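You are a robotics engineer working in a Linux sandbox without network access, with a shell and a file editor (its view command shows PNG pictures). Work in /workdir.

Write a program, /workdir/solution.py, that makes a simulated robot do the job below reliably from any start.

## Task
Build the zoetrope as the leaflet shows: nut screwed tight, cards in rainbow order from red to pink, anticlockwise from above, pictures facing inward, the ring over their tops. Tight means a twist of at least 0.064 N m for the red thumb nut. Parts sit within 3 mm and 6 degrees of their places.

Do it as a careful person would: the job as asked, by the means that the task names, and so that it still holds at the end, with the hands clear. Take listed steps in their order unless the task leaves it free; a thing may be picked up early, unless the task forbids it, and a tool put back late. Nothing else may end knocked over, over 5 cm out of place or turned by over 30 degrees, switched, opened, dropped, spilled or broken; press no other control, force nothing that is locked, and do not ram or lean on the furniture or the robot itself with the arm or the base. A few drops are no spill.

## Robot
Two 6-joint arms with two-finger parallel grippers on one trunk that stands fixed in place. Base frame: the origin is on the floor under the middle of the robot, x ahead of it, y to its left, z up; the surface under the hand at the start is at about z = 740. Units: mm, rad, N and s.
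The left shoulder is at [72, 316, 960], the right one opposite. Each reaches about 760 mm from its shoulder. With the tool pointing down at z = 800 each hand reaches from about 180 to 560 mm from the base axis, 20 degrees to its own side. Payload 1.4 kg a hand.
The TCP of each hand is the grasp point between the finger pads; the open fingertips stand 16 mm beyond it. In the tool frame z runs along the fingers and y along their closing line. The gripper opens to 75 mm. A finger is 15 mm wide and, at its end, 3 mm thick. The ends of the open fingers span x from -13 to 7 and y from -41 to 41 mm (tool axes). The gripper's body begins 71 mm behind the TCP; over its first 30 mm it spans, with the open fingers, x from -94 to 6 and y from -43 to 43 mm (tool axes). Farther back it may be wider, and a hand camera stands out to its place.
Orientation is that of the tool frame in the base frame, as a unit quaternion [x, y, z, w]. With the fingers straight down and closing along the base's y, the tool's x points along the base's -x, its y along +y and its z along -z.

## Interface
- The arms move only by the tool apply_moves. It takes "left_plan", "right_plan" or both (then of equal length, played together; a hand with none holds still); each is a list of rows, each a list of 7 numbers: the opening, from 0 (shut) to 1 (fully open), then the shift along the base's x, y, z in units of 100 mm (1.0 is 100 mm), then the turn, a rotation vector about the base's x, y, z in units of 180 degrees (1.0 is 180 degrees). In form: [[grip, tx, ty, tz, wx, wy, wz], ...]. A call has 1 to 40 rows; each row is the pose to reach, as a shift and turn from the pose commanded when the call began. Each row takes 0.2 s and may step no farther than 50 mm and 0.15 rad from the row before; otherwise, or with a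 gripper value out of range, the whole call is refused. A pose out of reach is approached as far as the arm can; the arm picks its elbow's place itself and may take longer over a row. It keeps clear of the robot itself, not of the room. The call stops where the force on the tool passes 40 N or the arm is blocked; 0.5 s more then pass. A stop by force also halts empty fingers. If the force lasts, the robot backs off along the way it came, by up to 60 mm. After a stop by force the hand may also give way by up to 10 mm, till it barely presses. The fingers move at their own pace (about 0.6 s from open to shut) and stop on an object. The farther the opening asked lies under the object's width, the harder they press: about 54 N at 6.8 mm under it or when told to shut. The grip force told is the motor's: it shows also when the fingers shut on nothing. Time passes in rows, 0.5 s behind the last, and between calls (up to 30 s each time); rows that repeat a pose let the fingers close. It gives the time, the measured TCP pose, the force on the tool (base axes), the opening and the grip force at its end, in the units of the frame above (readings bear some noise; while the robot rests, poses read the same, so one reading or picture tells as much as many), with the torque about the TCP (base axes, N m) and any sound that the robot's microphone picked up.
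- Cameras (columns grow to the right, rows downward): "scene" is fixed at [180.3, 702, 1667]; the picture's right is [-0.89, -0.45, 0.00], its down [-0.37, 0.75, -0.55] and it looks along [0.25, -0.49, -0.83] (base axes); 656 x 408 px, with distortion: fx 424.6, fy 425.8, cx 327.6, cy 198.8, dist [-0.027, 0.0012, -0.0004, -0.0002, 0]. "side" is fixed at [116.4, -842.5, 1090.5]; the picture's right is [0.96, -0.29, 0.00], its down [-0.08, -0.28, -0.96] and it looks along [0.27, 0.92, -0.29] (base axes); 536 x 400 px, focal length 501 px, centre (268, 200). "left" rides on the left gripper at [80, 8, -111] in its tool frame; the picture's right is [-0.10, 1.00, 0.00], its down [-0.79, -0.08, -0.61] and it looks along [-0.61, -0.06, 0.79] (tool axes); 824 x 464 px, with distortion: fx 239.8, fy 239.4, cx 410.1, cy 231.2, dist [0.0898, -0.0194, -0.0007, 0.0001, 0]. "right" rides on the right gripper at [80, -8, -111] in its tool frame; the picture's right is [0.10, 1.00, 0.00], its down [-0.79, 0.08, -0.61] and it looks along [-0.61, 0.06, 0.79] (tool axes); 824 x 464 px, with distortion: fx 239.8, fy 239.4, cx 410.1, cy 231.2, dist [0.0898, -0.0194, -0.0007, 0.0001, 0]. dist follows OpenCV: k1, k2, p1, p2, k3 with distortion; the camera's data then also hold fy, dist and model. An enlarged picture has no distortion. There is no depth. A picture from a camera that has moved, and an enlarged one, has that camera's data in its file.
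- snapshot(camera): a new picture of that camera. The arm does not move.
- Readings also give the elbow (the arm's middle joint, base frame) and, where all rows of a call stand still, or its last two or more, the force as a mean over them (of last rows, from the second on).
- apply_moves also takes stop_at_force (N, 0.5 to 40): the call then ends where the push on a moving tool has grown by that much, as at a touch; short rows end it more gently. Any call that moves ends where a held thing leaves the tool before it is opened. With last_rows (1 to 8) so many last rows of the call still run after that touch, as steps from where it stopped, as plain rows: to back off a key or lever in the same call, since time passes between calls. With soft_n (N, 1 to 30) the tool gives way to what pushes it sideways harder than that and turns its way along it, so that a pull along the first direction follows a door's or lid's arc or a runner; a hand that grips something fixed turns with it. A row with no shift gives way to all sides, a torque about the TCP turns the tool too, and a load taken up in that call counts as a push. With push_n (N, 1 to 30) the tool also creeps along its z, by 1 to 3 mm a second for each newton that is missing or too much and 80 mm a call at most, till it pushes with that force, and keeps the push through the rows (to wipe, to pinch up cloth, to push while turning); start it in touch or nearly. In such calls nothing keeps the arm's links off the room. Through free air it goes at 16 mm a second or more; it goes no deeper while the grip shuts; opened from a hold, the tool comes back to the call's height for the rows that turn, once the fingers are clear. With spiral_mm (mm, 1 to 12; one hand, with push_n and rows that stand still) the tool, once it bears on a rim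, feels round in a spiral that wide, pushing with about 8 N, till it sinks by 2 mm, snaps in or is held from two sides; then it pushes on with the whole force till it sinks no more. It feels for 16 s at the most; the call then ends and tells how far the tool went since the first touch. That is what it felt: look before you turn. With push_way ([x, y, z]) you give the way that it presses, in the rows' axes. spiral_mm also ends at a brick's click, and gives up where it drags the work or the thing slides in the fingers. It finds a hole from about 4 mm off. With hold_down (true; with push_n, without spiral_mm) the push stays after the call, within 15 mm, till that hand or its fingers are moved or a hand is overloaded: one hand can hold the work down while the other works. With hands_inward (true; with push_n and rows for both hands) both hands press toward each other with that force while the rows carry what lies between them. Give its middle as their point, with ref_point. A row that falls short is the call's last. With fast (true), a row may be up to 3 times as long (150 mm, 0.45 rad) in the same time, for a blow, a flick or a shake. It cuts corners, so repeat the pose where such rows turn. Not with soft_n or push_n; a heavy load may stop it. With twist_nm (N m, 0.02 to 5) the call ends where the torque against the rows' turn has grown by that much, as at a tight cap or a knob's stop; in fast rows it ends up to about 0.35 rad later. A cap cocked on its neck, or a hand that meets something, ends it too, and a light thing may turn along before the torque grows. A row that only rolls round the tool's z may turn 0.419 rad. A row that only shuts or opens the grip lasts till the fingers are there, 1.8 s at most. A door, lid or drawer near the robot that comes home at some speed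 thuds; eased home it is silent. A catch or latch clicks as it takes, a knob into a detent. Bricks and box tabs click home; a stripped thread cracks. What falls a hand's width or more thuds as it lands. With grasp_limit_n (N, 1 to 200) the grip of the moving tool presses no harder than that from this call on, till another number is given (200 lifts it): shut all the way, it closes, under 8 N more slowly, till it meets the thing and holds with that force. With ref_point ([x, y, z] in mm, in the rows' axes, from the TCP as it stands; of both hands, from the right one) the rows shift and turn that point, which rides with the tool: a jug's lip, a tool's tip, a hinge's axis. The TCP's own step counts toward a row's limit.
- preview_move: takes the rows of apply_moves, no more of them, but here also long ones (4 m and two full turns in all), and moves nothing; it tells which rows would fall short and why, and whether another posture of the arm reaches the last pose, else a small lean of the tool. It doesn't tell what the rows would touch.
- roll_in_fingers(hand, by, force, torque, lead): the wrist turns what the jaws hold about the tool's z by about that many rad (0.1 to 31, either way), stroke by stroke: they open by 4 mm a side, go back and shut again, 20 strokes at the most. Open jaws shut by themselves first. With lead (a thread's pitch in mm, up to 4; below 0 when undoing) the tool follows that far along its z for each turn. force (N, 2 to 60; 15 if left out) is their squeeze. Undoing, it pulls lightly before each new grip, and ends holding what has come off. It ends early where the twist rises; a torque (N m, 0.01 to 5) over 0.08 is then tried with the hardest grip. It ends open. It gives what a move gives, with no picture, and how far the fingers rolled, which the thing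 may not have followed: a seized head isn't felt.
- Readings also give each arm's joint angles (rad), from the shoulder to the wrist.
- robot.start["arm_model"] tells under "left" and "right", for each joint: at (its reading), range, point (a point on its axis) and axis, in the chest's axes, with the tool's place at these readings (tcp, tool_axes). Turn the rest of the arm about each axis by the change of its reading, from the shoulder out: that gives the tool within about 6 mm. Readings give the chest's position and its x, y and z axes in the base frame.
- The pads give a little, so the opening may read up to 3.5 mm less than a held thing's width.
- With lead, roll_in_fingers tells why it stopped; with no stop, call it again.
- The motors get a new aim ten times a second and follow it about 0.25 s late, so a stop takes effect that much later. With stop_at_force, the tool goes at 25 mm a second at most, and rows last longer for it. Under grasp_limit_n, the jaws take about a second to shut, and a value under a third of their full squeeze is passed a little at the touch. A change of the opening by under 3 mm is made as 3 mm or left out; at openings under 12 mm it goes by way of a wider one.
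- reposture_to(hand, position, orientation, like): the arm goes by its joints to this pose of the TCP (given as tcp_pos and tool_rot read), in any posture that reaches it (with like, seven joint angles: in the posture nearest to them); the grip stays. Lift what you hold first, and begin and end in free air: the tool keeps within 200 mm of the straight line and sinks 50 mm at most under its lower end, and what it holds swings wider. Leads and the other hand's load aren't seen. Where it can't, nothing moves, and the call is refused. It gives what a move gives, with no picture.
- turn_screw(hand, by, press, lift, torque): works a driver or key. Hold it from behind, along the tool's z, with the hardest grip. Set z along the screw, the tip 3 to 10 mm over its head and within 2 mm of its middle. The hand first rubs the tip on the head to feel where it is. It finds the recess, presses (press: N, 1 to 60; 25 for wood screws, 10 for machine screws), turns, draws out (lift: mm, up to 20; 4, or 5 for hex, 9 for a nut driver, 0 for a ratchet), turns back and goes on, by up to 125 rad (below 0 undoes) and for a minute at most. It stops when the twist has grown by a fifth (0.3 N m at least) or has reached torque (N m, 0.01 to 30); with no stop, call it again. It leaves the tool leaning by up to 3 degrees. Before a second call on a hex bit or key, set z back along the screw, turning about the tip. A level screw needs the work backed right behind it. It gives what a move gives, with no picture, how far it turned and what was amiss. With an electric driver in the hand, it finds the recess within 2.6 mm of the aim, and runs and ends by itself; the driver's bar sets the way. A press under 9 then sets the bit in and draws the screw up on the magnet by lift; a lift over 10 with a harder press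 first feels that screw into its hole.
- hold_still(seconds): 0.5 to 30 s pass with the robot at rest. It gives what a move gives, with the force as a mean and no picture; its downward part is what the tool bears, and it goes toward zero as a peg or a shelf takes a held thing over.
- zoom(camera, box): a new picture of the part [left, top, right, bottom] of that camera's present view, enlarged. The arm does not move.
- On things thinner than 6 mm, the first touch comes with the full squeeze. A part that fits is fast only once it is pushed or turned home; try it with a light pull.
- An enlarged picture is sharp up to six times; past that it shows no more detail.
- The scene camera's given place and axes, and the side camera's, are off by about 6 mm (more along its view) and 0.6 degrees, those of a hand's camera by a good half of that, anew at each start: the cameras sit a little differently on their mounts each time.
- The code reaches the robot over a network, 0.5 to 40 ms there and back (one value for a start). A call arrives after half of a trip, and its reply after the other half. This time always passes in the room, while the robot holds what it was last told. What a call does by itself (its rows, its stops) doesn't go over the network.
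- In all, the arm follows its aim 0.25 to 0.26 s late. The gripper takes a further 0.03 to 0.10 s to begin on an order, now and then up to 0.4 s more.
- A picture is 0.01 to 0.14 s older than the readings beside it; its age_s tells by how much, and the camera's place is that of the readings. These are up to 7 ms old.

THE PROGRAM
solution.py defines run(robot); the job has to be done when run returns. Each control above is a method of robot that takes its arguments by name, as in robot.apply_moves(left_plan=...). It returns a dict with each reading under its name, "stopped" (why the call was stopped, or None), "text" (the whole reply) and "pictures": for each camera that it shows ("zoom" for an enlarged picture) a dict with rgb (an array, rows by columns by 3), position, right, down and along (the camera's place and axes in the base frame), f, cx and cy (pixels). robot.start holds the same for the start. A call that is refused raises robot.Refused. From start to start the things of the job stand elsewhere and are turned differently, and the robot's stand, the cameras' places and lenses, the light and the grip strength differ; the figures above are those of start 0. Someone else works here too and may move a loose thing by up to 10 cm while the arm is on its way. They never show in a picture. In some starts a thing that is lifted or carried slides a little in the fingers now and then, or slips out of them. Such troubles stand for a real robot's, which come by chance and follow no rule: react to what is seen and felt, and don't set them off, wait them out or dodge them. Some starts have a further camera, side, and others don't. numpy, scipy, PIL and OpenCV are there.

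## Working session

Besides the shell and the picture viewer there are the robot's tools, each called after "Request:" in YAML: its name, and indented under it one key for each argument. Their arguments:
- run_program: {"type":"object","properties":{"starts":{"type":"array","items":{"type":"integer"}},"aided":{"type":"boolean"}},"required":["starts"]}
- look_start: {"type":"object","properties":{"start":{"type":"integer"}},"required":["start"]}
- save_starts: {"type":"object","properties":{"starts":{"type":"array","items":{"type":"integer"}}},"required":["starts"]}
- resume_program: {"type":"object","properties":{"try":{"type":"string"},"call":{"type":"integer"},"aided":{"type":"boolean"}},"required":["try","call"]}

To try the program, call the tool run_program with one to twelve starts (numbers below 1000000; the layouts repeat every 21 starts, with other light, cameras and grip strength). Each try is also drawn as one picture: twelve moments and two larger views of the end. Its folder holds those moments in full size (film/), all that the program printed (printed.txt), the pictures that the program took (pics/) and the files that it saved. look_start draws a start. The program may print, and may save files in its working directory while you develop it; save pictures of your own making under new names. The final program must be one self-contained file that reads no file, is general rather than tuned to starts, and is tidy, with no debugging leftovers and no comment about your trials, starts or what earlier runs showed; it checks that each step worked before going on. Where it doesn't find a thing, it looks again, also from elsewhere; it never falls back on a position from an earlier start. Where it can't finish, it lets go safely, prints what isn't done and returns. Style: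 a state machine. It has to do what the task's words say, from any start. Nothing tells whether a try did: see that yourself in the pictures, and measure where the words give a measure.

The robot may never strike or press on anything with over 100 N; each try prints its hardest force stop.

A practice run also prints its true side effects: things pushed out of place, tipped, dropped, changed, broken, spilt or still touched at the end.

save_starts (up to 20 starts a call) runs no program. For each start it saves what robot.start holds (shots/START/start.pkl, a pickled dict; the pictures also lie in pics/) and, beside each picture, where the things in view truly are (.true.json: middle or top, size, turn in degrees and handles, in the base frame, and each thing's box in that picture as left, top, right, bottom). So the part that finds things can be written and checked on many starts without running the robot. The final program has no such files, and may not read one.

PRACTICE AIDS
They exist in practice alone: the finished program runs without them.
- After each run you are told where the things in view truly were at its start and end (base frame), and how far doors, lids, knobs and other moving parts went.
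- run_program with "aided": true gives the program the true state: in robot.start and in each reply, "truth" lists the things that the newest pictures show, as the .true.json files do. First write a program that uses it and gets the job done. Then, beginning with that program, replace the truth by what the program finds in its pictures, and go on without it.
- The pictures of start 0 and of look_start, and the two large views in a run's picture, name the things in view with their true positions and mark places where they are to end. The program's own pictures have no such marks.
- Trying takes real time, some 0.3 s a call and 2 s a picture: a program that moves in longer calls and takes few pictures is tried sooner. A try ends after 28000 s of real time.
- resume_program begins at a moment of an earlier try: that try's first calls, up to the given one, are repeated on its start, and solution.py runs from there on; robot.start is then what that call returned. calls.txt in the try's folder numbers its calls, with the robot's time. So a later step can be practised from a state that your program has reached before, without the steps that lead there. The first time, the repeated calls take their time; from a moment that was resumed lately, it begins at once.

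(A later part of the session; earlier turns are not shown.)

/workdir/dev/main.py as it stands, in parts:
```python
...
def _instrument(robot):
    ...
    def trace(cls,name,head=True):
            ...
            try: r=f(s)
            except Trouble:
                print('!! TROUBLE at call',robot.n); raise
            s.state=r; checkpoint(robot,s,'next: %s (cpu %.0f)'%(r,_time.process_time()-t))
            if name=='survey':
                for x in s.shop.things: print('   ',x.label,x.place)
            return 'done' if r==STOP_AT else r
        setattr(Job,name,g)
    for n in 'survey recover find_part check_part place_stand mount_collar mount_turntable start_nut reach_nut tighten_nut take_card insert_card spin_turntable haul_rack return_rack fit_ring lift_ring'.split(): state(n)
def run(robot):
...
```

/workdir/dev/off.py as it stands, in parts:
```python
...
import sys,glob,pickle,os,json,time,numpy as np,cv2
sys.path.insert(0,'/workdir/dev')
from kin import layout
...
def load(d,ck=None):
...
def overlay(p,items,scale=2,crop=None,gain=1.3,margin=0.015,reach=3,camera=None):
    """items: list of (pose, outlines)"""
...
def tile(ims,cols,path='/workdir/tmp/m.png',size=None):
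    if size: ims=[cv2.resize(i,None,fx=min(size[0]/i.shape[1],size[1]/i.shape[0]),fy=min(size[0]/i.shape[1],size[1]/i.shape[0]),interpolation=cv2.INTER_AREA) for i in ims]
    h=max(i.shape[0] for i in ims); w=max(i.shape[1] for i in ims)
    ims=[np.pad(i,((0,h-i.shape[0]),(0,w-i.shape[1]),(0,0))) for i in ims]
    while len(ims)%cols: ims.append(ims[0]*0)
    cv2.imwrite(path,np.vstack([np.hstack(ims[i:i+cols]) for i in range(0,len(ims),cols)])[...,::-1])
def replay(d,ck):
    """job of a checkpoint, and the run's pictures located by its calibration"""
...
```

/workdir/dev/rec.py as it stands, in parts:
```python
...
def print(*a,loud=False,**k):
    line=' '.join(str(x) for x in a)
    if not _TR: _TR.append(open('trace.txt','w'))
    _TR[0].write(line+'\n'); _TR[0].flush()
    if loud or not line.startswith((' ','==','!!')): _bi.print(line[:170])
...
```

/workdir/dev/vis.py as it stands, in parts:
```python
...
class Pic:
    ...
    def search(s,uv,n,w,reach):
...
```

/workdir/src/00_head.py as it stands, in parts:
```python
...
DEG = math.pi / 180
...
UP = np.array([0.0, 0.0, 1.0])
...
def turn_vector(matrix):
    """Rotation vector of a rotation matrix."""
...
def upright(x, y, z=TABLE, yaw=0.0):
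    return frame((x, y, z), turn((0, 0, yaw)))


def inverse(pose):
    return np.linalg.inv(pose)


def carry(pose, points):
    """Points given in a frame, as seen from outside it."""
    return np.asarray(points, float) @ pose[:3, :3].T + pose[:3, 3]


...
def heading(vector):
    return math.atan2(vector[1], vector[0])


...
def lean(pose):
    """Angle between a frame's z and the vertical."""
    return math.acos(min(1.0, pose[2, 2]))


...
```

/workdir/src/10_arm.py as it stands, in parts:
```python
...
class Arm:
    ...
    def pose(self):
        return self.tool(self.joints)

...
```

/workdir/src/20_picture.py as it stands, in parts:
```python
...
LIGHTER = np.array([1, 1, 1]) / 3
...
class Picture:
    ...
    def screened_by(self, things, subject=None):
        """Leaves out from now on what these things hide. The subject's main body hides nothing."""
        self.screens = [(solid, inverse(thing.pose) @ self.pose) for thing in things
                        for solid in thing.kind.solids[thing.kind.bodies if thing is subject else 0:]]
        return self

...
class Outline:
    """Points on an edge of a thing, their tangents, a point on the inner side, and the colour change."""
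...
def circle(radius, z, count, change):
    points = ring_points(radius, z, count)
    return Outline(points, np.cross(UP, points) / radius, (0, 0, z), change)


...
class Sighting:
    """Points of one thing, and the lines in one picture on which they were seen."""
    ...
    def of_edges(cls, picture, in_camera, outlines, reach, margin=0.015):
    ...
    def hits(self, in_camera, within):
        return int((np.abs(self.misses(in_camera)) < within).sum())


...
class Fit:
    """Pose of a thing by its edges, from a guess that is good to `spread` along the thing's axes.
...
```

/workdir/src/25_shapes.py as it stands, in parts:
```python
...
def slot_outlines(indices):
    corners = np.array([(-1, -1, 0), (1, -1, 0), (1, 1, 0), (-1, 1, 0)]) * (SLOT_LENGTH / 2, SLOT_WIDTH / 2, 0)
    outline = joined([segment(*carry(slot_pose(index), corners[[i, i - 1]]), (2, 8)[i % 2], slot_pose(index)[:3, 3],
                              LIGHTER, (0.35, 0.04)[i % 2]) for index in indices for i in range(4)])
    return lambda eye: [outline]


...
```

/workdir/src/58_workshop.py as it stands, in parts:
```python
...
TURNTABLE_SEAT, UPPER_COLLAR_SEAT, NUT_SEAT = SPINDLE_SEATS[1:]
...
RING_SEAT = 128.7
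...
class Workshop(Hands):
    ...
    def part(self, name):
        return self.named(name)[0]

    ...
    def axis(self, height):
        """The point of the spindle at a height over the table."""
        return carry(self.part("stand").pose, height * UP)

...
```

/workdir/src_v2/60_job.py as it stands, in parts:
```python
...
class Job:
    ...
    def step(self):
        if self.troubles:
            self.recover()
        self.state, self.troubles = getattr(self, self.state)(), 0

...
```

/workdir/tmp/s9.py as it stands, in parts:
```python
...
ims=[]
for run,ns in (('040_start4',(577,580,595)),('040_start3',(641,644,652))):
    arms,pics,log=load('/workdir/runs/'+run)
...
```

View /workdir/tmp/m.png

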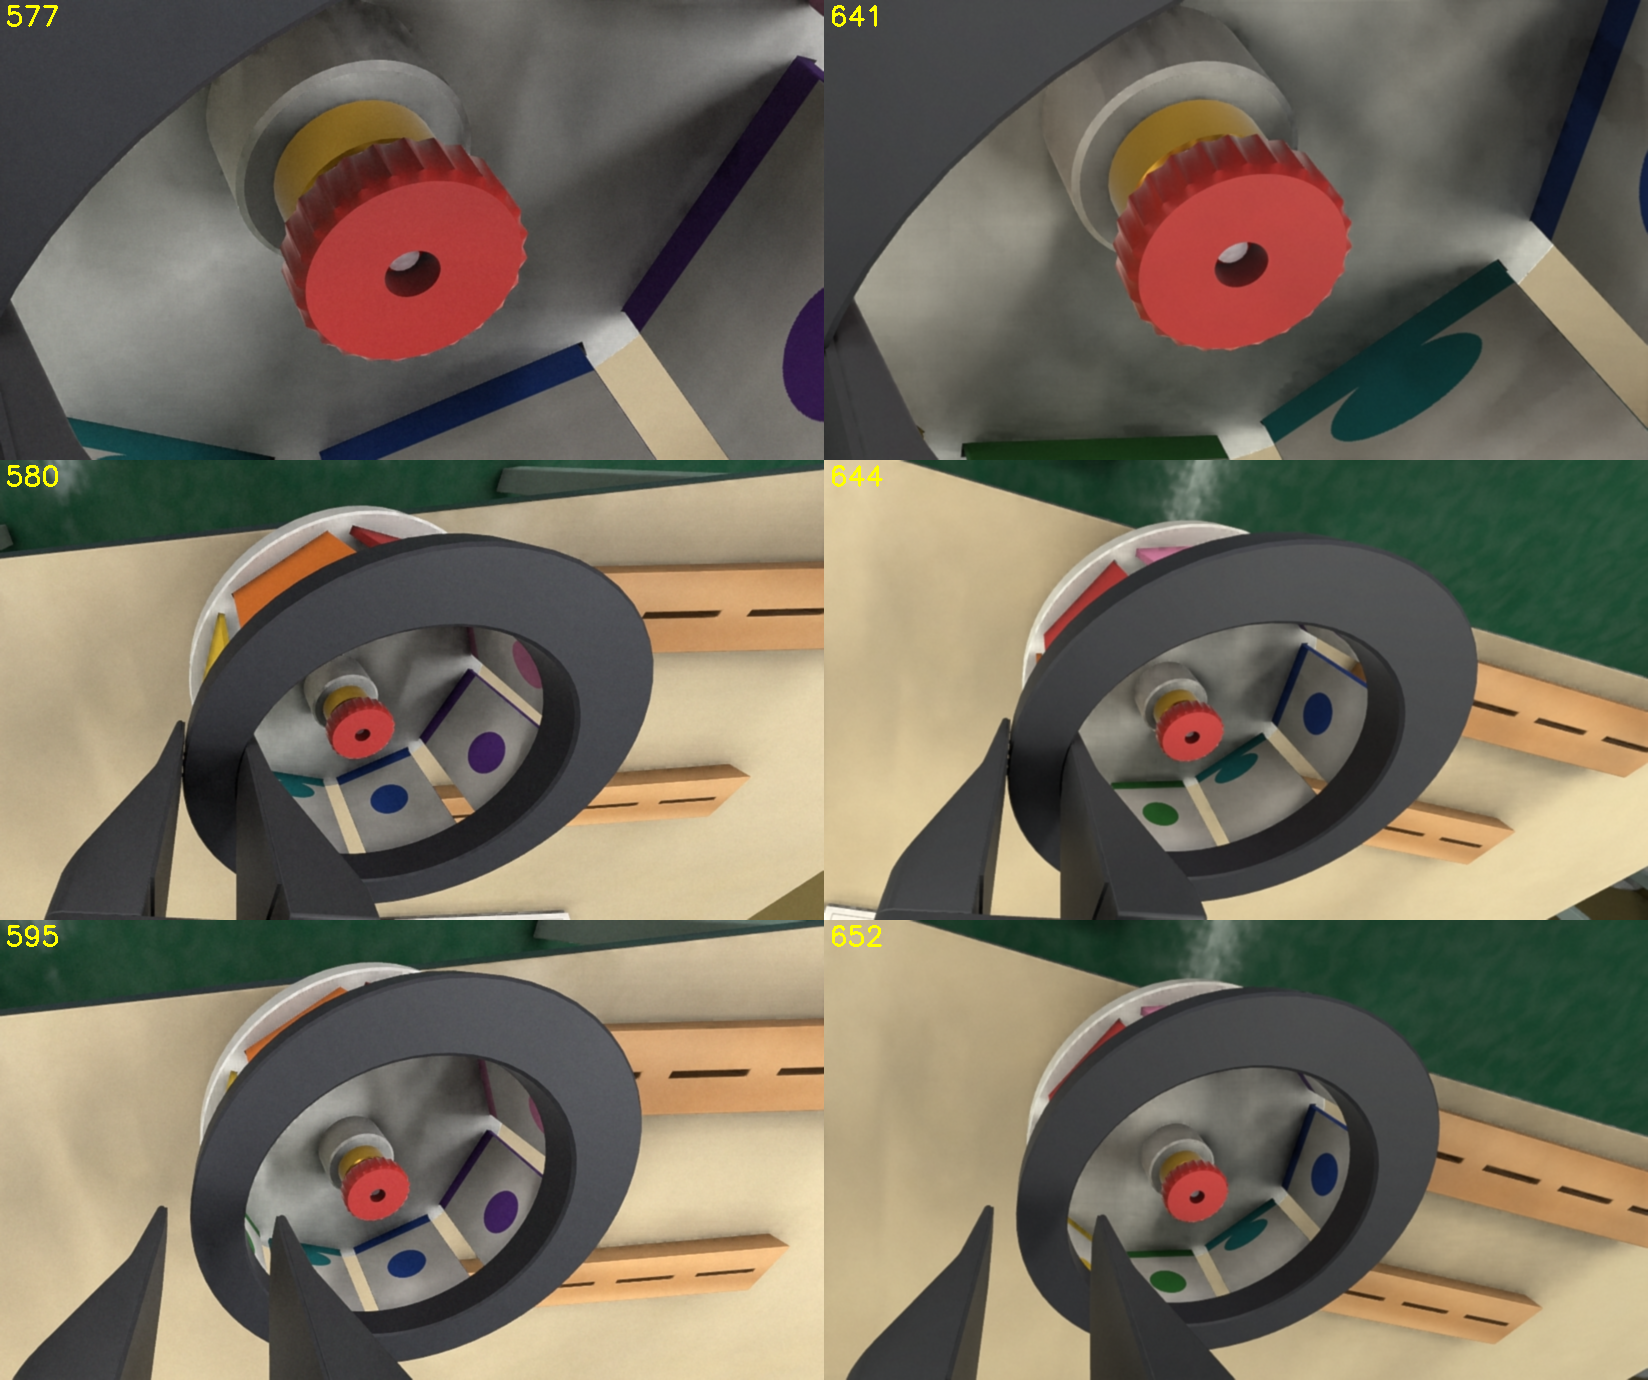

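```bash
cd /workdir; cat > tmp/s10.py <<'E'
import sys; sys.path.insert(0,'/workdir/dev')
from off import *
def drum_outlines(eye):
    return [Outline(o.points+h*UP,o.tangents,o.inner+h*UP,o.change) for h,f in ((TURNTABLE_SEAT,turntable_outlines),(NUT_SEAT,nut_outlines)) for o in f(eye-h*UP)]
ims=[]
for run,ck,ns in (('040_start4',593,(571,576,580,583,586,589,595)),('040_start3',650,(631,635,640,644,647,652,665,669,674,678,681,684,687,693,729,732,735,738,744)),('040_start7',675,(647,652,657,662,667,672,677))):
    job,pics,log=replay(run,ck); shop=job.shop; ring=shop.part('ring'); stand=shop.part('stand'); tt=shop.part('turntable')
    hold=None
    print(run,stand.place)
    for n in ns:
        p=pics[n]; p.screens=[]
        best=None
        for z in (0,8,16,28):
            f=Fit(p,upright(*shop.axis(RING_SEAT+z)),ring_outlines,(4,4,6,0.03,0.03,1e-4),5)
            if best is None or f.share>best.share: best=f
        ring.pose=best.pose
        p.screened_by([t for t in shop.things if t.name in('card','ring','turntable')],tt)
        f=Fit(p,stand.resting,drum_outlines,(4,4,4,0.004,0.004,1e-4),4)
        sg=[Sighting.of_edges(p,inverse(p.pose)@f.pose,lambda e,i=i:[drum_outlines(e)[i]],3) for i in (0,1)]
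        print(n,'ring %.2f'%best.share,'stack %.2f'%f.share,[(s.hits(inverse(p.pose)@f.pose,1.2),s.expected) for s in sg],f.pose[:3,3],'miss',best.pose[:3,3]-carry(f.pose,RING_SEAT*UP),'lean %.1f'%(lean(best.pose)/DEG))
        if n in (571,595,644,744): ims.append(overlay(p,[(f.pose,drum_outlines)],1))
tile(ims,2)
E
python3 tmp/s10.py
```

```text
040_start4 [409.66  79.16 742.94]
571 ring 0.96 stack 0.79 [(12, 18), (53, 64)] [411.45  79.38 742.73] miss [ 1.21  2.34 30.02] lean 0.3
576 ring 0.94 stack 0.75 [(11, 16), (50, 64)] [411.9   79.36 743.2 ] miss [-0.52 -0.19 15.52] lean 0.2
580 ring 0.94 stack 0.75 [(11, 17), (50, 64)] [410.38  78.87 742.56] miss [3.29 2.85 3.61] lean 1.1
583 ring 0.93 stack 0.79 [(8, 16), (55, 64)] [410.2   78.74 743.45] miss [-1.02 -0.6   3.19] lean 1.3
586 ring 0.94 stack 0.78 [(8, 15), (54, 64)] [409.56  79.07 743.35] miss [-1.49 -1.09  3.03] lean 1.4
589 ring 0.93 stack 0.80 [(8, 15), (55, 64)] [409.56  78.95 743.31] miss [-1.47 -1.07  3.05] lean 1.4
595 ring 0.95 stack 0.78 [(8, 15), (54, 64)] [408.71  79.98 743.26] miss [-1.95  0.72 -0.26] lean 4.4
040_start3 [368.43  30.46 743.19]
631 ring 0.85 stack 0.85 [(9, 16), (58, 64)] [370.7   32.88 739.93] miss [-0.41 -0.87 30.14] lean 0.2
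635 ring 0.84 stack 0.81 [(9, 15), (55, 64)] [370.5   33.42 740.28] miss [-1.31 -1.83 17.8 ] lean 0.0
640 ring 0.74 stack 0.84 [(10, 15), (56, 64)] [370.39  33.46 739.88] miss [-1.95 -1.93 19.67] lean 0.1
644 ring 0.88 stack 0.85 [(10, 14), (53, 64)] [370.43  33.39 739.9 ] miss [-1.63 -1.77  6.05] lean 0.2
647 ring 0.88 stack 0.81 [(9, 14), (51, 64)] [370.45  32.6  740.52] miss [-2.42 -2.34  3.67] lean 0.3
652 ring 0.91 stack 0.88 [(8, 12), (60, 64)] [370.33  32.47 740.25] miss [-0.67 -0.41 -4.56] lean 0.7
665 ring 0.96 stack 0.74 [(2, 13), (55, 64)] [371.73  33.75 739.46] miss [-1.21 -6.06 33.35] lean 0.1
669 ring 1.00 stack 0.69 [(0, 12), (53, 64)] [374.22  33.55 737.9 ] miss [-3.85  0.55 19.3 ] lean 0.1
674 ring 0.97 stack 0.63 [(5, 12), (42, 64)] [370.82  34.33 741.38] miss [ 1.37 -0.22 14.31] lean 0.2
678 ring 0.96 stack 0.71 [(6, 13), (48, 64)] [370.69  33.83 741.45] miss [1.98 0.55 0.65] lean 0.1
681 ring 0.99 stack 0.71 [(6, 12), (48, 64)] [369.73  32.68 742.15] miss [ 0.96  1.89 -1.95] lean 0.3
684 ring 0.96 stack 0.75 [(6, 12), (50, 64)] [369.14  32.6  741.39] miss [ 2.36 -0.73 -0.27] lean 0.0
687 ring 1.00 stack 0.74 [(6, 12), (50, 64)] [369.18  32.52 741.76] miss [-0.27  0.73 -1.96] lean 0.4
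693 ring 0.98 stack 0.73 [(1, 10), (52, 64)] [372.23  33.93 738.98] miss [-1.42 -0.7  -1.61] lean 0.5
729 ring 0.99 stack 0.74 [(7, 13), (50, 64)] [370.03  33.12 741.29] miss [ 2.16 -0.42  0.56] lean 0.2
732 ring 0.99 stack 0.75 [(5, 12), (52, 64)] [369.59  32.5  741.83] miss [ 0.02  1.26 -1.94] lean 0.1
735 ring 0.99 stack 0.74 [(6, 12), (46, 64)] [369.77  32.82 741.28] miss [ 1.64 -0.84 -0.4 ] lean 0.3
738 ring 1.00 stack 0.74 [(5, 13), (53, 64)] [369.69  32.56 741.63] miss [-0.07  0.55 -1.36] lean 0.0
744 ring 0.99 stack 0.76 [(2, 11), (54, 64)] [372.82  33.65 738.14] miss [-1.05  0.81 -0.71] lean 0.5
040_start7 [411.07  68.82 739.86]
647 ring 0.99 stack 0.81 [(11, 16), (54, 64)] [407.1   67.63 744.78] miss [-2.27  0.62 26.64] lean 0.4
652 ring 0.97 stack 0.75 [(12, 17), (48, 64)] [407.44  66.9  744.52] miss [ 0.95  2.04 17.09] lean 0.4
657 ring 0.96 stack 0.73 [(12, 17), (48, 64)] [407.66  66.19 744.42] miss [ 3.71  0.81 12.25] lean 0.2
662 ring 0.87 stack 0.77 [(12, 17), (50, 64)] [406.99  67.18 744.58] miss [ 5.44  1.89 11.92] lean 0.3
667 ring 0.96 stack 0.75 [(11, 16), (49, 64)] [406.77  67.02 744.84] miss [ 1.52  0.37 12.36] lean 0.3
672 ring 0.94 stack 0.85 [(10, 15), (56, 64)] [407.37  67.1  744.87] miss [ 2.39  1.35 -3.06] lean 0.2
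677 ring 0.98 stack 0.73 [(10, 15), (49, 64)] [406.3   67.5  744.72] miss [ 3.68  2.26 -5.2 ] lean 0.3
```

View /workdir/tmp/m.png

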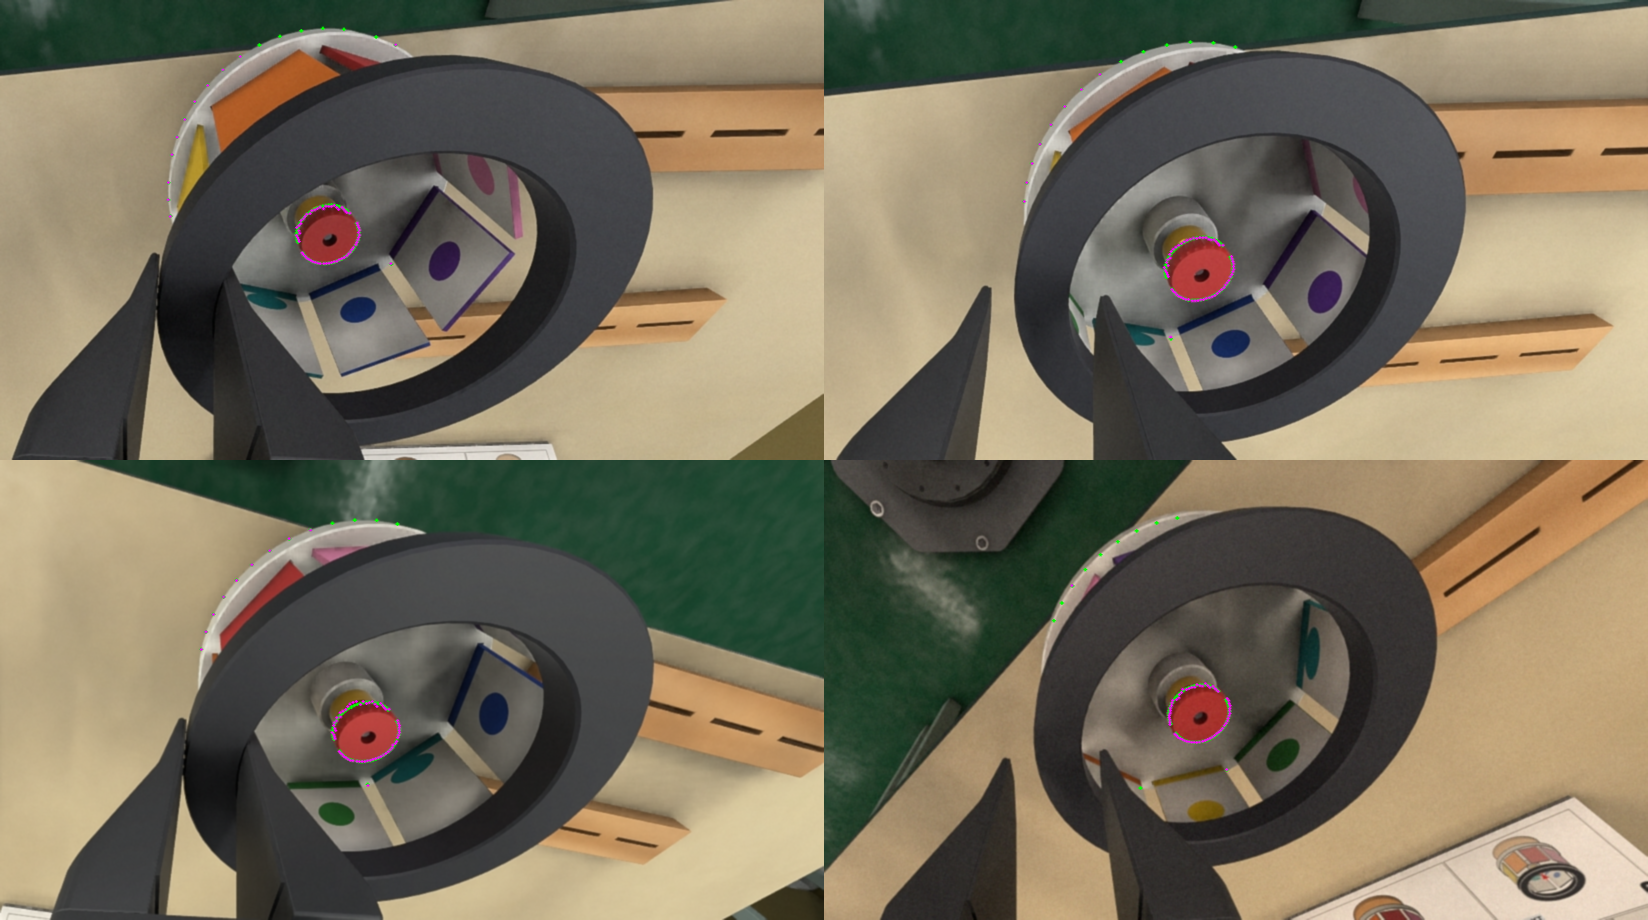

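```bash
cd /workdir; cat > tmp/s11.py <<'E'
import sys; sys.path.insert(0,'/workdir/dev')
from off import *
def drum_outlines(eye):
    return [Outline(o.points+h*UP,o.tangents,o.inner+h*UP,o.change) for h,f in ((TURNTABLE_SEAT,turntable_outlines),(NUT_SEAT,nut_outlines)) for o in f(eye-h*UP)]
ims=[]
for run,ck,n,off in (('040_start7',675,677,(0.5,1,0)),('040_start4',593,595,(-7,-2,6))):
    job,pics,log=replay(run,ck); shop=job.shop; ring=shop.part('ring'); stand=shop.part('stand'); tt=shop.part('turntable')
    p=pics[n]; p.screens=[]
    f=Fit(p,upright(*shop.axis(RING_SEAT)),ring_outlines,(4,4,6,0.03,0.03,1e-4),5)
    print(p.focal,p.centre,f.pose[:3,3],carry(inverse(f.pose),p.pose[:3,3]))
    pose=upright(*(f.pose[:3,3]-off-129*UP))
    im=overlay(p,[(pose,drum_outlines),(f.pose,ring_outlines)],2.4,reach=0,gain=1.5)
    ims.append(im[0:800,380:1200])
tile(ims,2)
E
python3 tmp/s11.py
```

```text
[448.2 448.2] [227.1 340.7] [410.13  70.   868.22] [-104.1   -54.3   158.62]
[437.1 437.1] [219.1 340.1] [406.71  80.63 871.7 ] [-92.63 -55.93 158.93]
```

View /workdir/tmp/m.png

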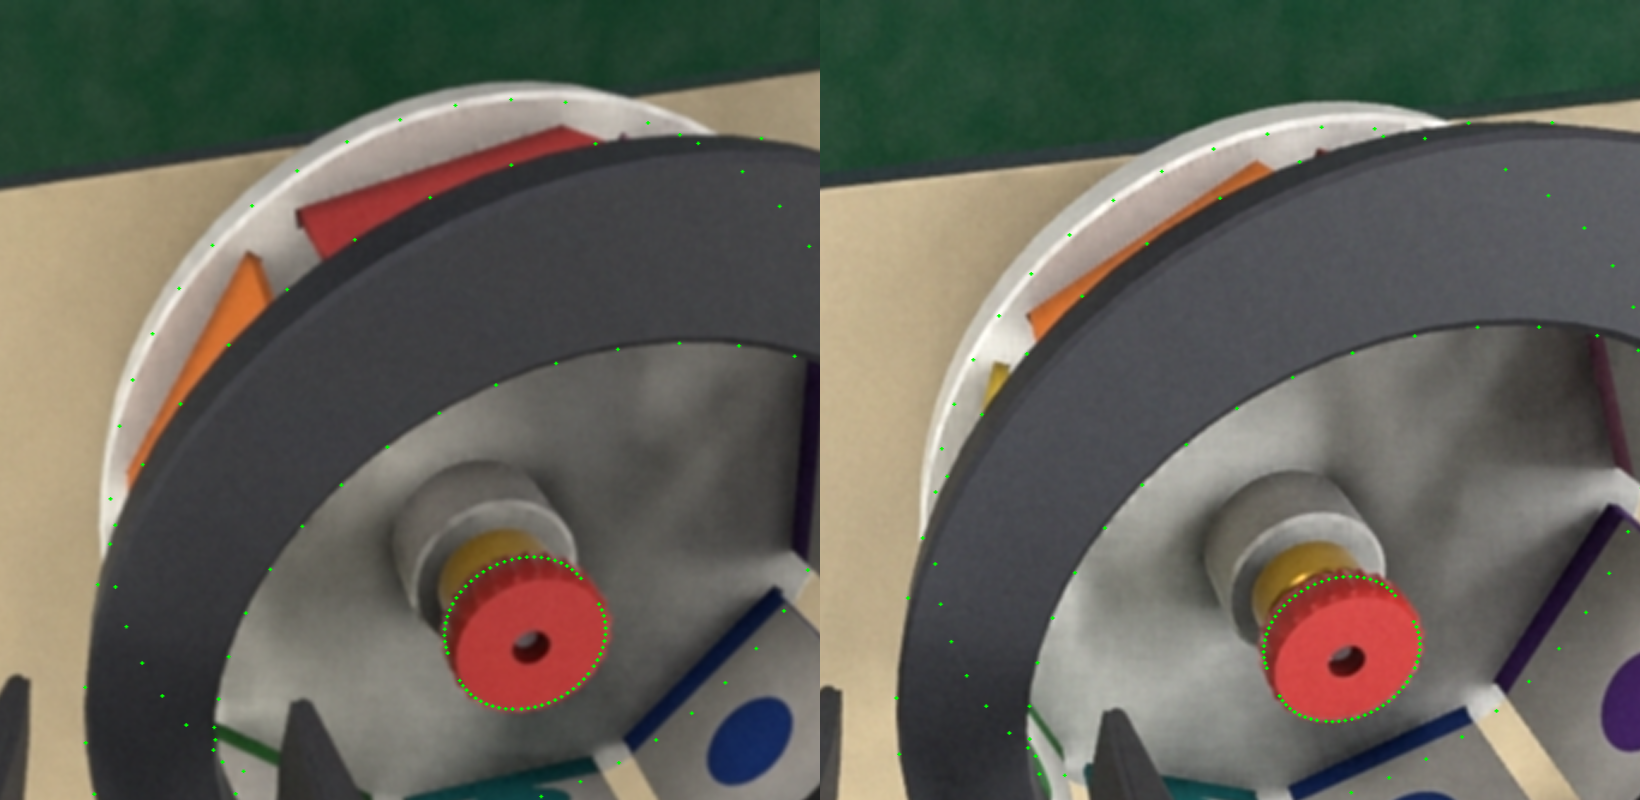

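```bash
cd /workdir; cat > tmp/s12.py <<'E'
import sys; sys.path.insert(0,'/workdir/dev')
from off import *
def at(h,f): return lambda eye:[Outline(o.points+h*UP,o.tangents,o.inner+h*UP,o.change) for o in f(eye-h*UP)]
ims=[]
for run,ck,n,off in (('040_start7',675,677,(0.5,1,0)),('040_start3',650,652,(0,0,0))):
    job,pics,log=replay(run,ck); shop=job.shop; ring=shop.part('ring'); stand=shop.part('stand'); tt=shop.part('turntable')
    p=pics[n]; p.screens=[]
    f=Fit(p,upright(*shop.axis(RING_SEAT)),ring_outlines,(4,4,6,0.1,0.1,1e-4),5)
    print('ring',f.pose[:3,3],f.step[3:]/DEG,f.share,'cam',p.pose[:3,3])
    for k in range(3):
        f=Fit(p,f.pose,ring_outlines,(40,40,60,0.3,0.3,1e-4),2); print('  again',f.pose[:3,3],turn_vector(f.pose[:3,:3])/DEG,f.share)
    pose=upright(*(f.pose[:3,3]-off-129*UP),heading(tt.pose[:3,0]))
    items=[(pose,at(52,turntable_outlines)),(pose,at(104.5,nut_outlines)),(f.pose,ring_outlines),
      (pose,lambda e:[circle(16,92,40,LIGHTER),circle(16,70,40,LIGHTER),circle(77,70,120,LIGHTER)]),(pose,at(52,slot_outlines(range(8))))]
    im=overlay(p,items,2,reach=0,gain=1.5)
    ims.append(im[:,300:1400])
tile(ims,2,size=(950,950))
E
python3 tmp/s12.py; grep -h "height_on_spindle" runs/040_start{7,3,4}/trace.txt | grep -v "nut" | cut -c1-150;  grep -h "nut_height" runs/040_start7/trace.txt | cut -c1-50 | tr '\n' ' '
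```

```text
ring [410.13  70.   868.22] [-0.05  0.29 -0.  ] 0.975609756097561 cam [ 306.84   15.83 1027.41]
  again [410.13  70.   868.22] [-0.05  0.29 -0.  ] 0.975609756097561
  again [410.13  70.   868.22] [-0.05  0.29 -0.  ] 0.975609756097561
  again [410.13  70.   868.22] [-0.05  0.29 -0.  ] 0.975609756097561
ring [369.52  31.93 864.39] [ 0.15 -0.66 -0.  ] 0.9146341463414634 cam [ 293.25  -58.37 1022.56]
  again [369.53  31.94 864.39] [ 0.16 -0.66  0.  ] 0.9146341463414634
  again [369.53  31.94 864.39] [ 0.16 -0.66  0.  ] 0.9146341463414634
  again [369.53  31.94 864.38] [ 0.16 -0.66  0.  ] 0.9146341463414634
   [93] fit height_on_spindle collar step [ 0.51  0.02 -0.48] [ 0. -0. -0.] share 1.00 at [414.21  70.43 780.15]
   [163] fit height_on_spindle turntable step [-1.46  1.46  2.79] [-0.16  0.13 -0.  ] share 1.00 at [413.73  71.45 793.93]
   [207] fit height_on_spindle collar step [-0.14 -0.04 -0.86] [0.   0.01 0.  ] share 1.00 at [413.93  70.18 834.19]
   [130] fit height_on_spindle collar step [-0.35 -0.12 -0.  ] [ 0. -0.  0.] share 1.00 at [377.17  30.53 779.64]
   [159] fit height_on_spindle turntable step [-1.39 -1.45  2.5 ] [ 0.09 -0.14 -0.  ] share 0.77 at [376.12  31.25 791.65]
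   [200] fit height_on_spindle collar step [-0.15 -0.52 -0.83] [-0.   -0.01 -0.  ] share 1.00 at [375.59  30.62 832.22]
   [82] fit height_on_spindle collar step [-0.83  0.62  1.29] [0.01 0.01 0.  ] share 0.95 at [418.84  83.31 781.73]
   [108] fit height_on_spindle turntable step [-1.35 -1.59  2.33] [0.03 0.09 0.  ] share 0.93 at [417.99  81.62 792.94]
   [135] fit height_on_spindle collar step [-0.4   0.35 -0.76] [ 0.01  0.01 -0.  ] share 0.88 at [417.46  82.51 832.6 ]
  [243] nut_height -> 110.06 lag [-4.89 -0.86  2.3   [250] nut_height -> 109.76 lag [-1.69 -1.17  2.4   [257] nut_height -> 109.33 lag [-2.37 -0.97  2.7   [264] nut_height -> 108.34 lag [-2.39 -1.15  2.1   [271] nut_height -> 107.24 lag [-1.5  -0.62  1.9   [278] nut_height -> 107.67 lag [-2.8  -1.68  3.1   [285] nut_height -> 107.12 lag [-2.16 -0.68  2.    [292] nut_height -> 106.01 lag [-2.4  -0.9   2.1   [299] nut_height -> 105.34 lag [-1.59 -0.19  2.1   [306] nut_height -> 103.93 lag [ 0.1  0.3 -0. ]   [313] nut_height -> 104.27 lag [0.1 0.2 0.1] 
```

View /workdir/tmp/m.png

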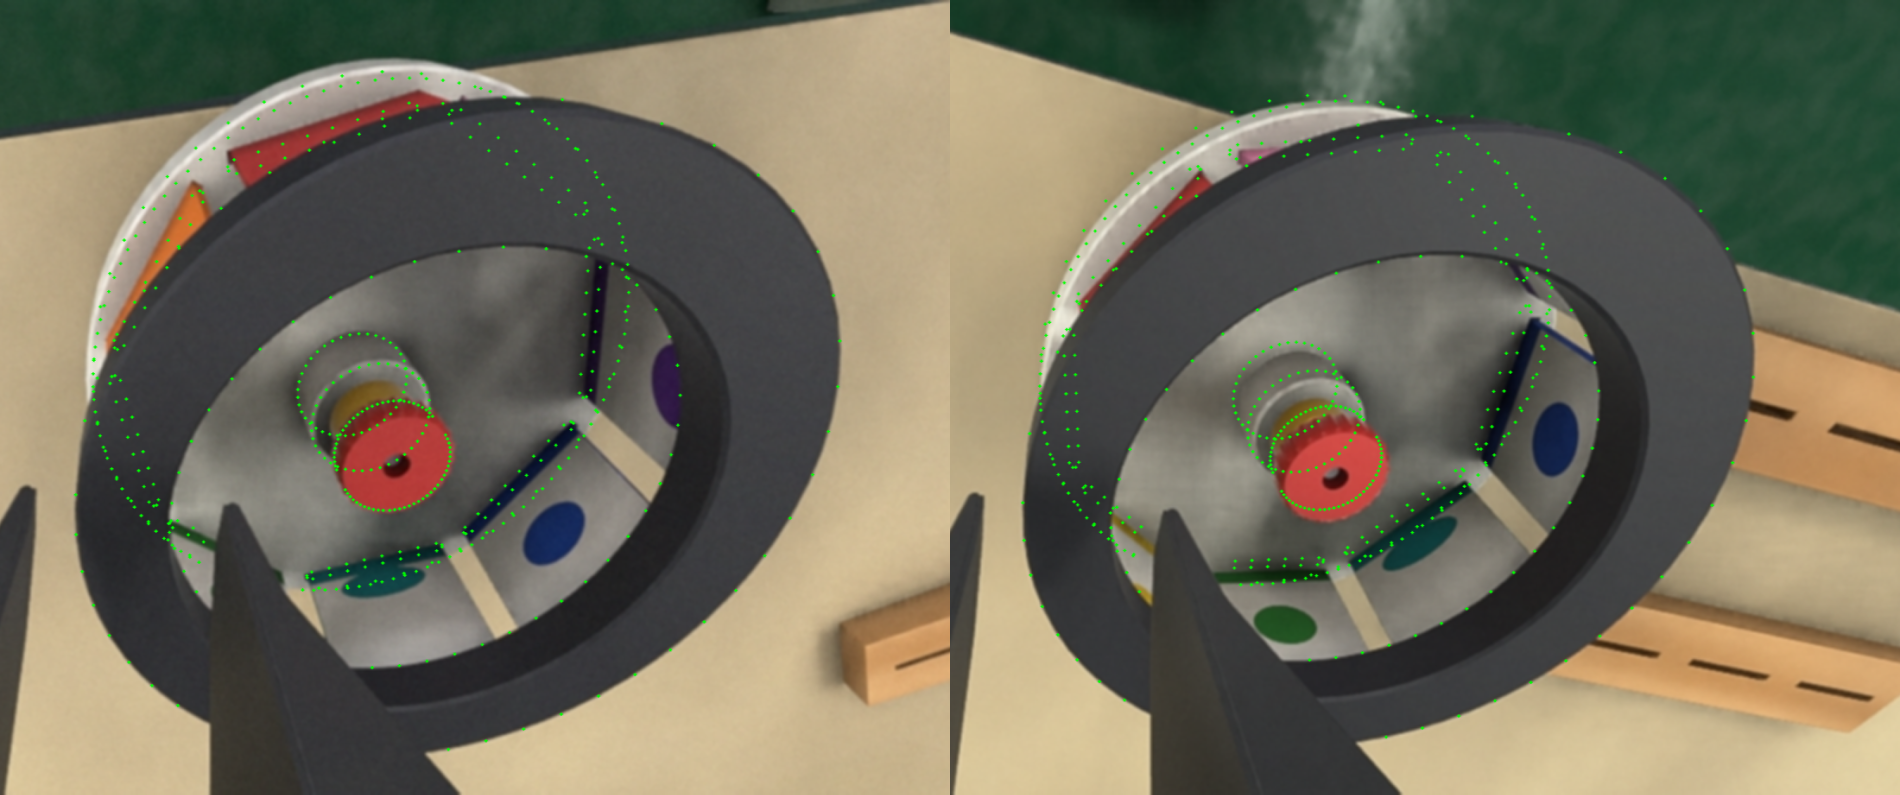

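```bash
cd /workdir; cat > tmp/s13.py <<'E'
import re,glob,collections,numpy as np
D=collections.defaultdict(list)
for f in sorted(glob.glob('runs/03[1-9]*/trace.txt')+glob.glob('runs/04*/trace.txt')):
    d=collections.defaultdict(list)
    for l in open(f):
        m=re.search(r'fit (\w+) (\w+) step \[([^\]]*)\] \[[^\]]*\] share ([\d.]+) at \[([^\]]*)\]',l)
        if m and float(m[4])>0.7:
            z=float(m[5].split()[2]); s=[float(x) for x in m[3].split()]
            d[(m[1],m[2],'table' if z<750 else 'up')].append(s[2])
        m=re.search(r'fit slots share ([\d.]+) at \[([^\]]*)\]',l)
        if m and float(m[1])>0.7: d[('slots','','')].append(float(m[2].split()[2])-792)
    for k,v in d.items(): D[k].append(np.median(v))
for k,v in sorted(D.items()): print(k,len(v),'%.2f +- %.2f'%(np.mean(v),np.std(v)))
E
python3 tmp/s13.py; grep -h "ring" runs/031_start{1,5,6}/trace.txt | cut -c1-160 | tail -30; python3 - <<'E'
import json,glob
t=json.load(open(glob.glob('/workdir/shots/0/pics/*scene*.true.json')[0]))
for x in (t if isinstance(t,list) else t.get('things',t)):
    if any(k in x['name'] for k in('ring','turnt','nut')): print(x)
E
```

```text
('calibrate_fingers', 'finger', 'table') 31 0.06 +- 2.64
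('height_on_spindle', 'collar', 'up') 6 -0.21 +- 0.30
('height_on_spindle', 'nut', 'up') 4 -0.67 +- 0.09
('height_on_spindle', 'turntable', 'up') 4 2.15 +- 0.70
('is_seated', 'collar', 'up') 11 -0.32 +- 0.52
('look', 'collar', 'table') 24 0.50 +- 0.99
('look', 'nut', 'table') 15 0.94 +- 1.14
('look', 'nut', 'up') 4 0.90 +- 1.16
('look', 'rack', 'table') 14 -0.37 +- 0.86
('look', 'ring', 'table') 10 -1.24 +- 1.64
('look', 'ring', 'up') 1 1.87 +- 0.00
('look', 'stand', 'table') 24 -0.41 +- 0.79
('look', 'turntable', 'table') 15 0.08 +- 0.98
('look', 'turntable', 'up') 14 0.94 +- 0.93
('look_at_card', 'card', 'table') 9 -0.19 +- 0.28
('look_at_card', 'card', 'up') 9 -0.71 +- 0.23
('look_at_load', 'card', 'up') 9 0.00 +- 0.00
('look_at_load', 'collar', 'up') 23 -0.00 +- 0.05
('look_at_load', 'nut', 'up') 14 0.09 +- 0.17
('look_at_load', 'ring', 'up') 7 0.04 +- 0.03
('look_at_load', 'stand', 'up') 24 -0.42 +- 0.76
('look_at_load', 'turntable', 'up') 15 -0.00 +- 0.02
('nut_height', 'nut', 'up') 9 -0.57 +- 0.07
('ring_miss', 'nut', 'up') 4 0.00 +- 0.00
('ring_miss', 'ring', 'up') 4 0.81 +- 1.43
('slots', '', '') 14 1.74 +- 0.98
   [600] fit look_at_load ring step [ 4.91 -0.16  1.16] [0.37 0.01 0.  ] share 1.00 at [ 435.77 -304.73  760.26]
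   [602] fit look_at_load ring step [-0.05  0.01 -0.02] [0.03 0.01 0.  ] share 0.97 at [374.53  82.44 900.12]
fit_ring: the stand was not where it had been
   [611] fit look_at_load ring step [-0.45  0.12  0.5 ] [0.33 0.04 0.  ] share 0.97 at [372.21  82.52 902.73]
fit_ring: the stand was not where it had been
   [620] fit look_at_load ring step [-0.01  0.    0.04] [0.09 0.04 0.  ] share 0.97 at [373.84  82.27 903.12]
   [625] fit look_at_load ring step [ 0.02 -0.   -0.02] [-0.03  0.06  0.  ] share 0.97 at [374.16  77.57 887.27]
   [630] fit look_at_load ring step [0.   0.02 0.04] [-0.03 -0.05  0.  ] share 0.97 at [373.83  78.12 886.08]
   [635] fit look_at_load ring step [ 0.    0.   -0.02] [ 0.02 -0.    0.  ] share 0.94 at [371.87  77.86 886.5 ]
   [641] fit look_at_load ring step [0.07 0.01 0.18] [ 0.14 -0.3   0.  ] share 0.97 at [376.04  81.63 873.88]
    ring [ 475.82 -344.82  740.  ]
 [41 t=70] bring(nut)
 [102 t=132] bring(collar)
== checkpoint 550 t=676 next: fit_ring (cpu 0)
 [550 t=676] pick(right, ring, tilt0)
   [553] fit look ring step [-4.91  6.89  0.85] [-0.  0. -0.] share 0.04 at [ 470.91 -337.93  740.85]
 [553 t=683] find_again(ring)
   [556] fit look ring step [ 1.14 -0.19 -3.61] [-0.24 -0.07  0.  ] share 0.96 at [ 539.64 -338.19  736.39]
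fit_ring: the ring was not where it had been
 [556 t=686] pick(right, ring, tilt0)
   [558] fit look ring step [-1.23 -1.02  2.23] [-0.09  0.01 -0.  ] share 0.98 at [ 538.41 -339.21  738.63]
   [564] fit look_at_load ring step [6.61 1.85 1.28] [-0.35 -0.18 -0.  ] share 1.00 at [ 545.88 -337.55  762.53]
   [566] fit look_at_load ring step [-0.11 -0.06 -0.1 ] [-0.09 -0.03 -0.  ] share 0.96 at [378.48  76.22 900.1 ]
fit_ring: the turntable is not to be seen
   [599] fit look_at_load ring step [-0.28 -0.08  0.08] [-0.08  0.07 -0.  ] share 0.93 at [378.29  79.15 899.49]
fit_ring: the turntable is not to be seen
   [632] fit look_at_load ring step [-0.05  0.04  0.11] [-0.12  0.08 -0.  ] share 0.97 at [378.49  76.9  900.86]
   [637] fit look_at_load ring step [-0.   -0.02 -0.03] [-0.04  0.04 -0.  ] share 0.92 at [379.5   71.12 887.18]
   [642] fit look_at_load ring step [ 0.   -0.    0.05] [ 0.03 -0.02 -0.  ] share 0.93 at [381.45  69.82 886.54]
   [646] fit look_at_load ring step [0.   0.01 0.02] [-0.03 -0.   -0.  ] share 0.94 at [380.94  70.3  868.62]
{'name': 'slotted turntable', 'centre': [531.0, -40.0, 760.0], 'size': [154.0, 154.0, 40.0], 'yaw': -79.0, 'tilt': 0, 'foot_top_z': [740.0, 780.0], 'box': [305, 112, 360, 157]}
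{'name': 'black rim ring', 'centre': [381.0, -277.0, 748.0], 'size': [159.0, 159.0, 16.0], 'yaw': 42.0, 'tilt': 0, 'foot_top_z': [740.0, 756.0], 'box': [384, 96, 422, 118]}
{'name': 'red thumb nut', 'centre': [542.0, 161.0, 747.0], 'size': [28.0, 28.0, 14.0], 'yaw': 49.0, 'tilt': 0, 'foot_top_z': [740.0, 754.0], 'box': [290, 179, 301, 190]}
```

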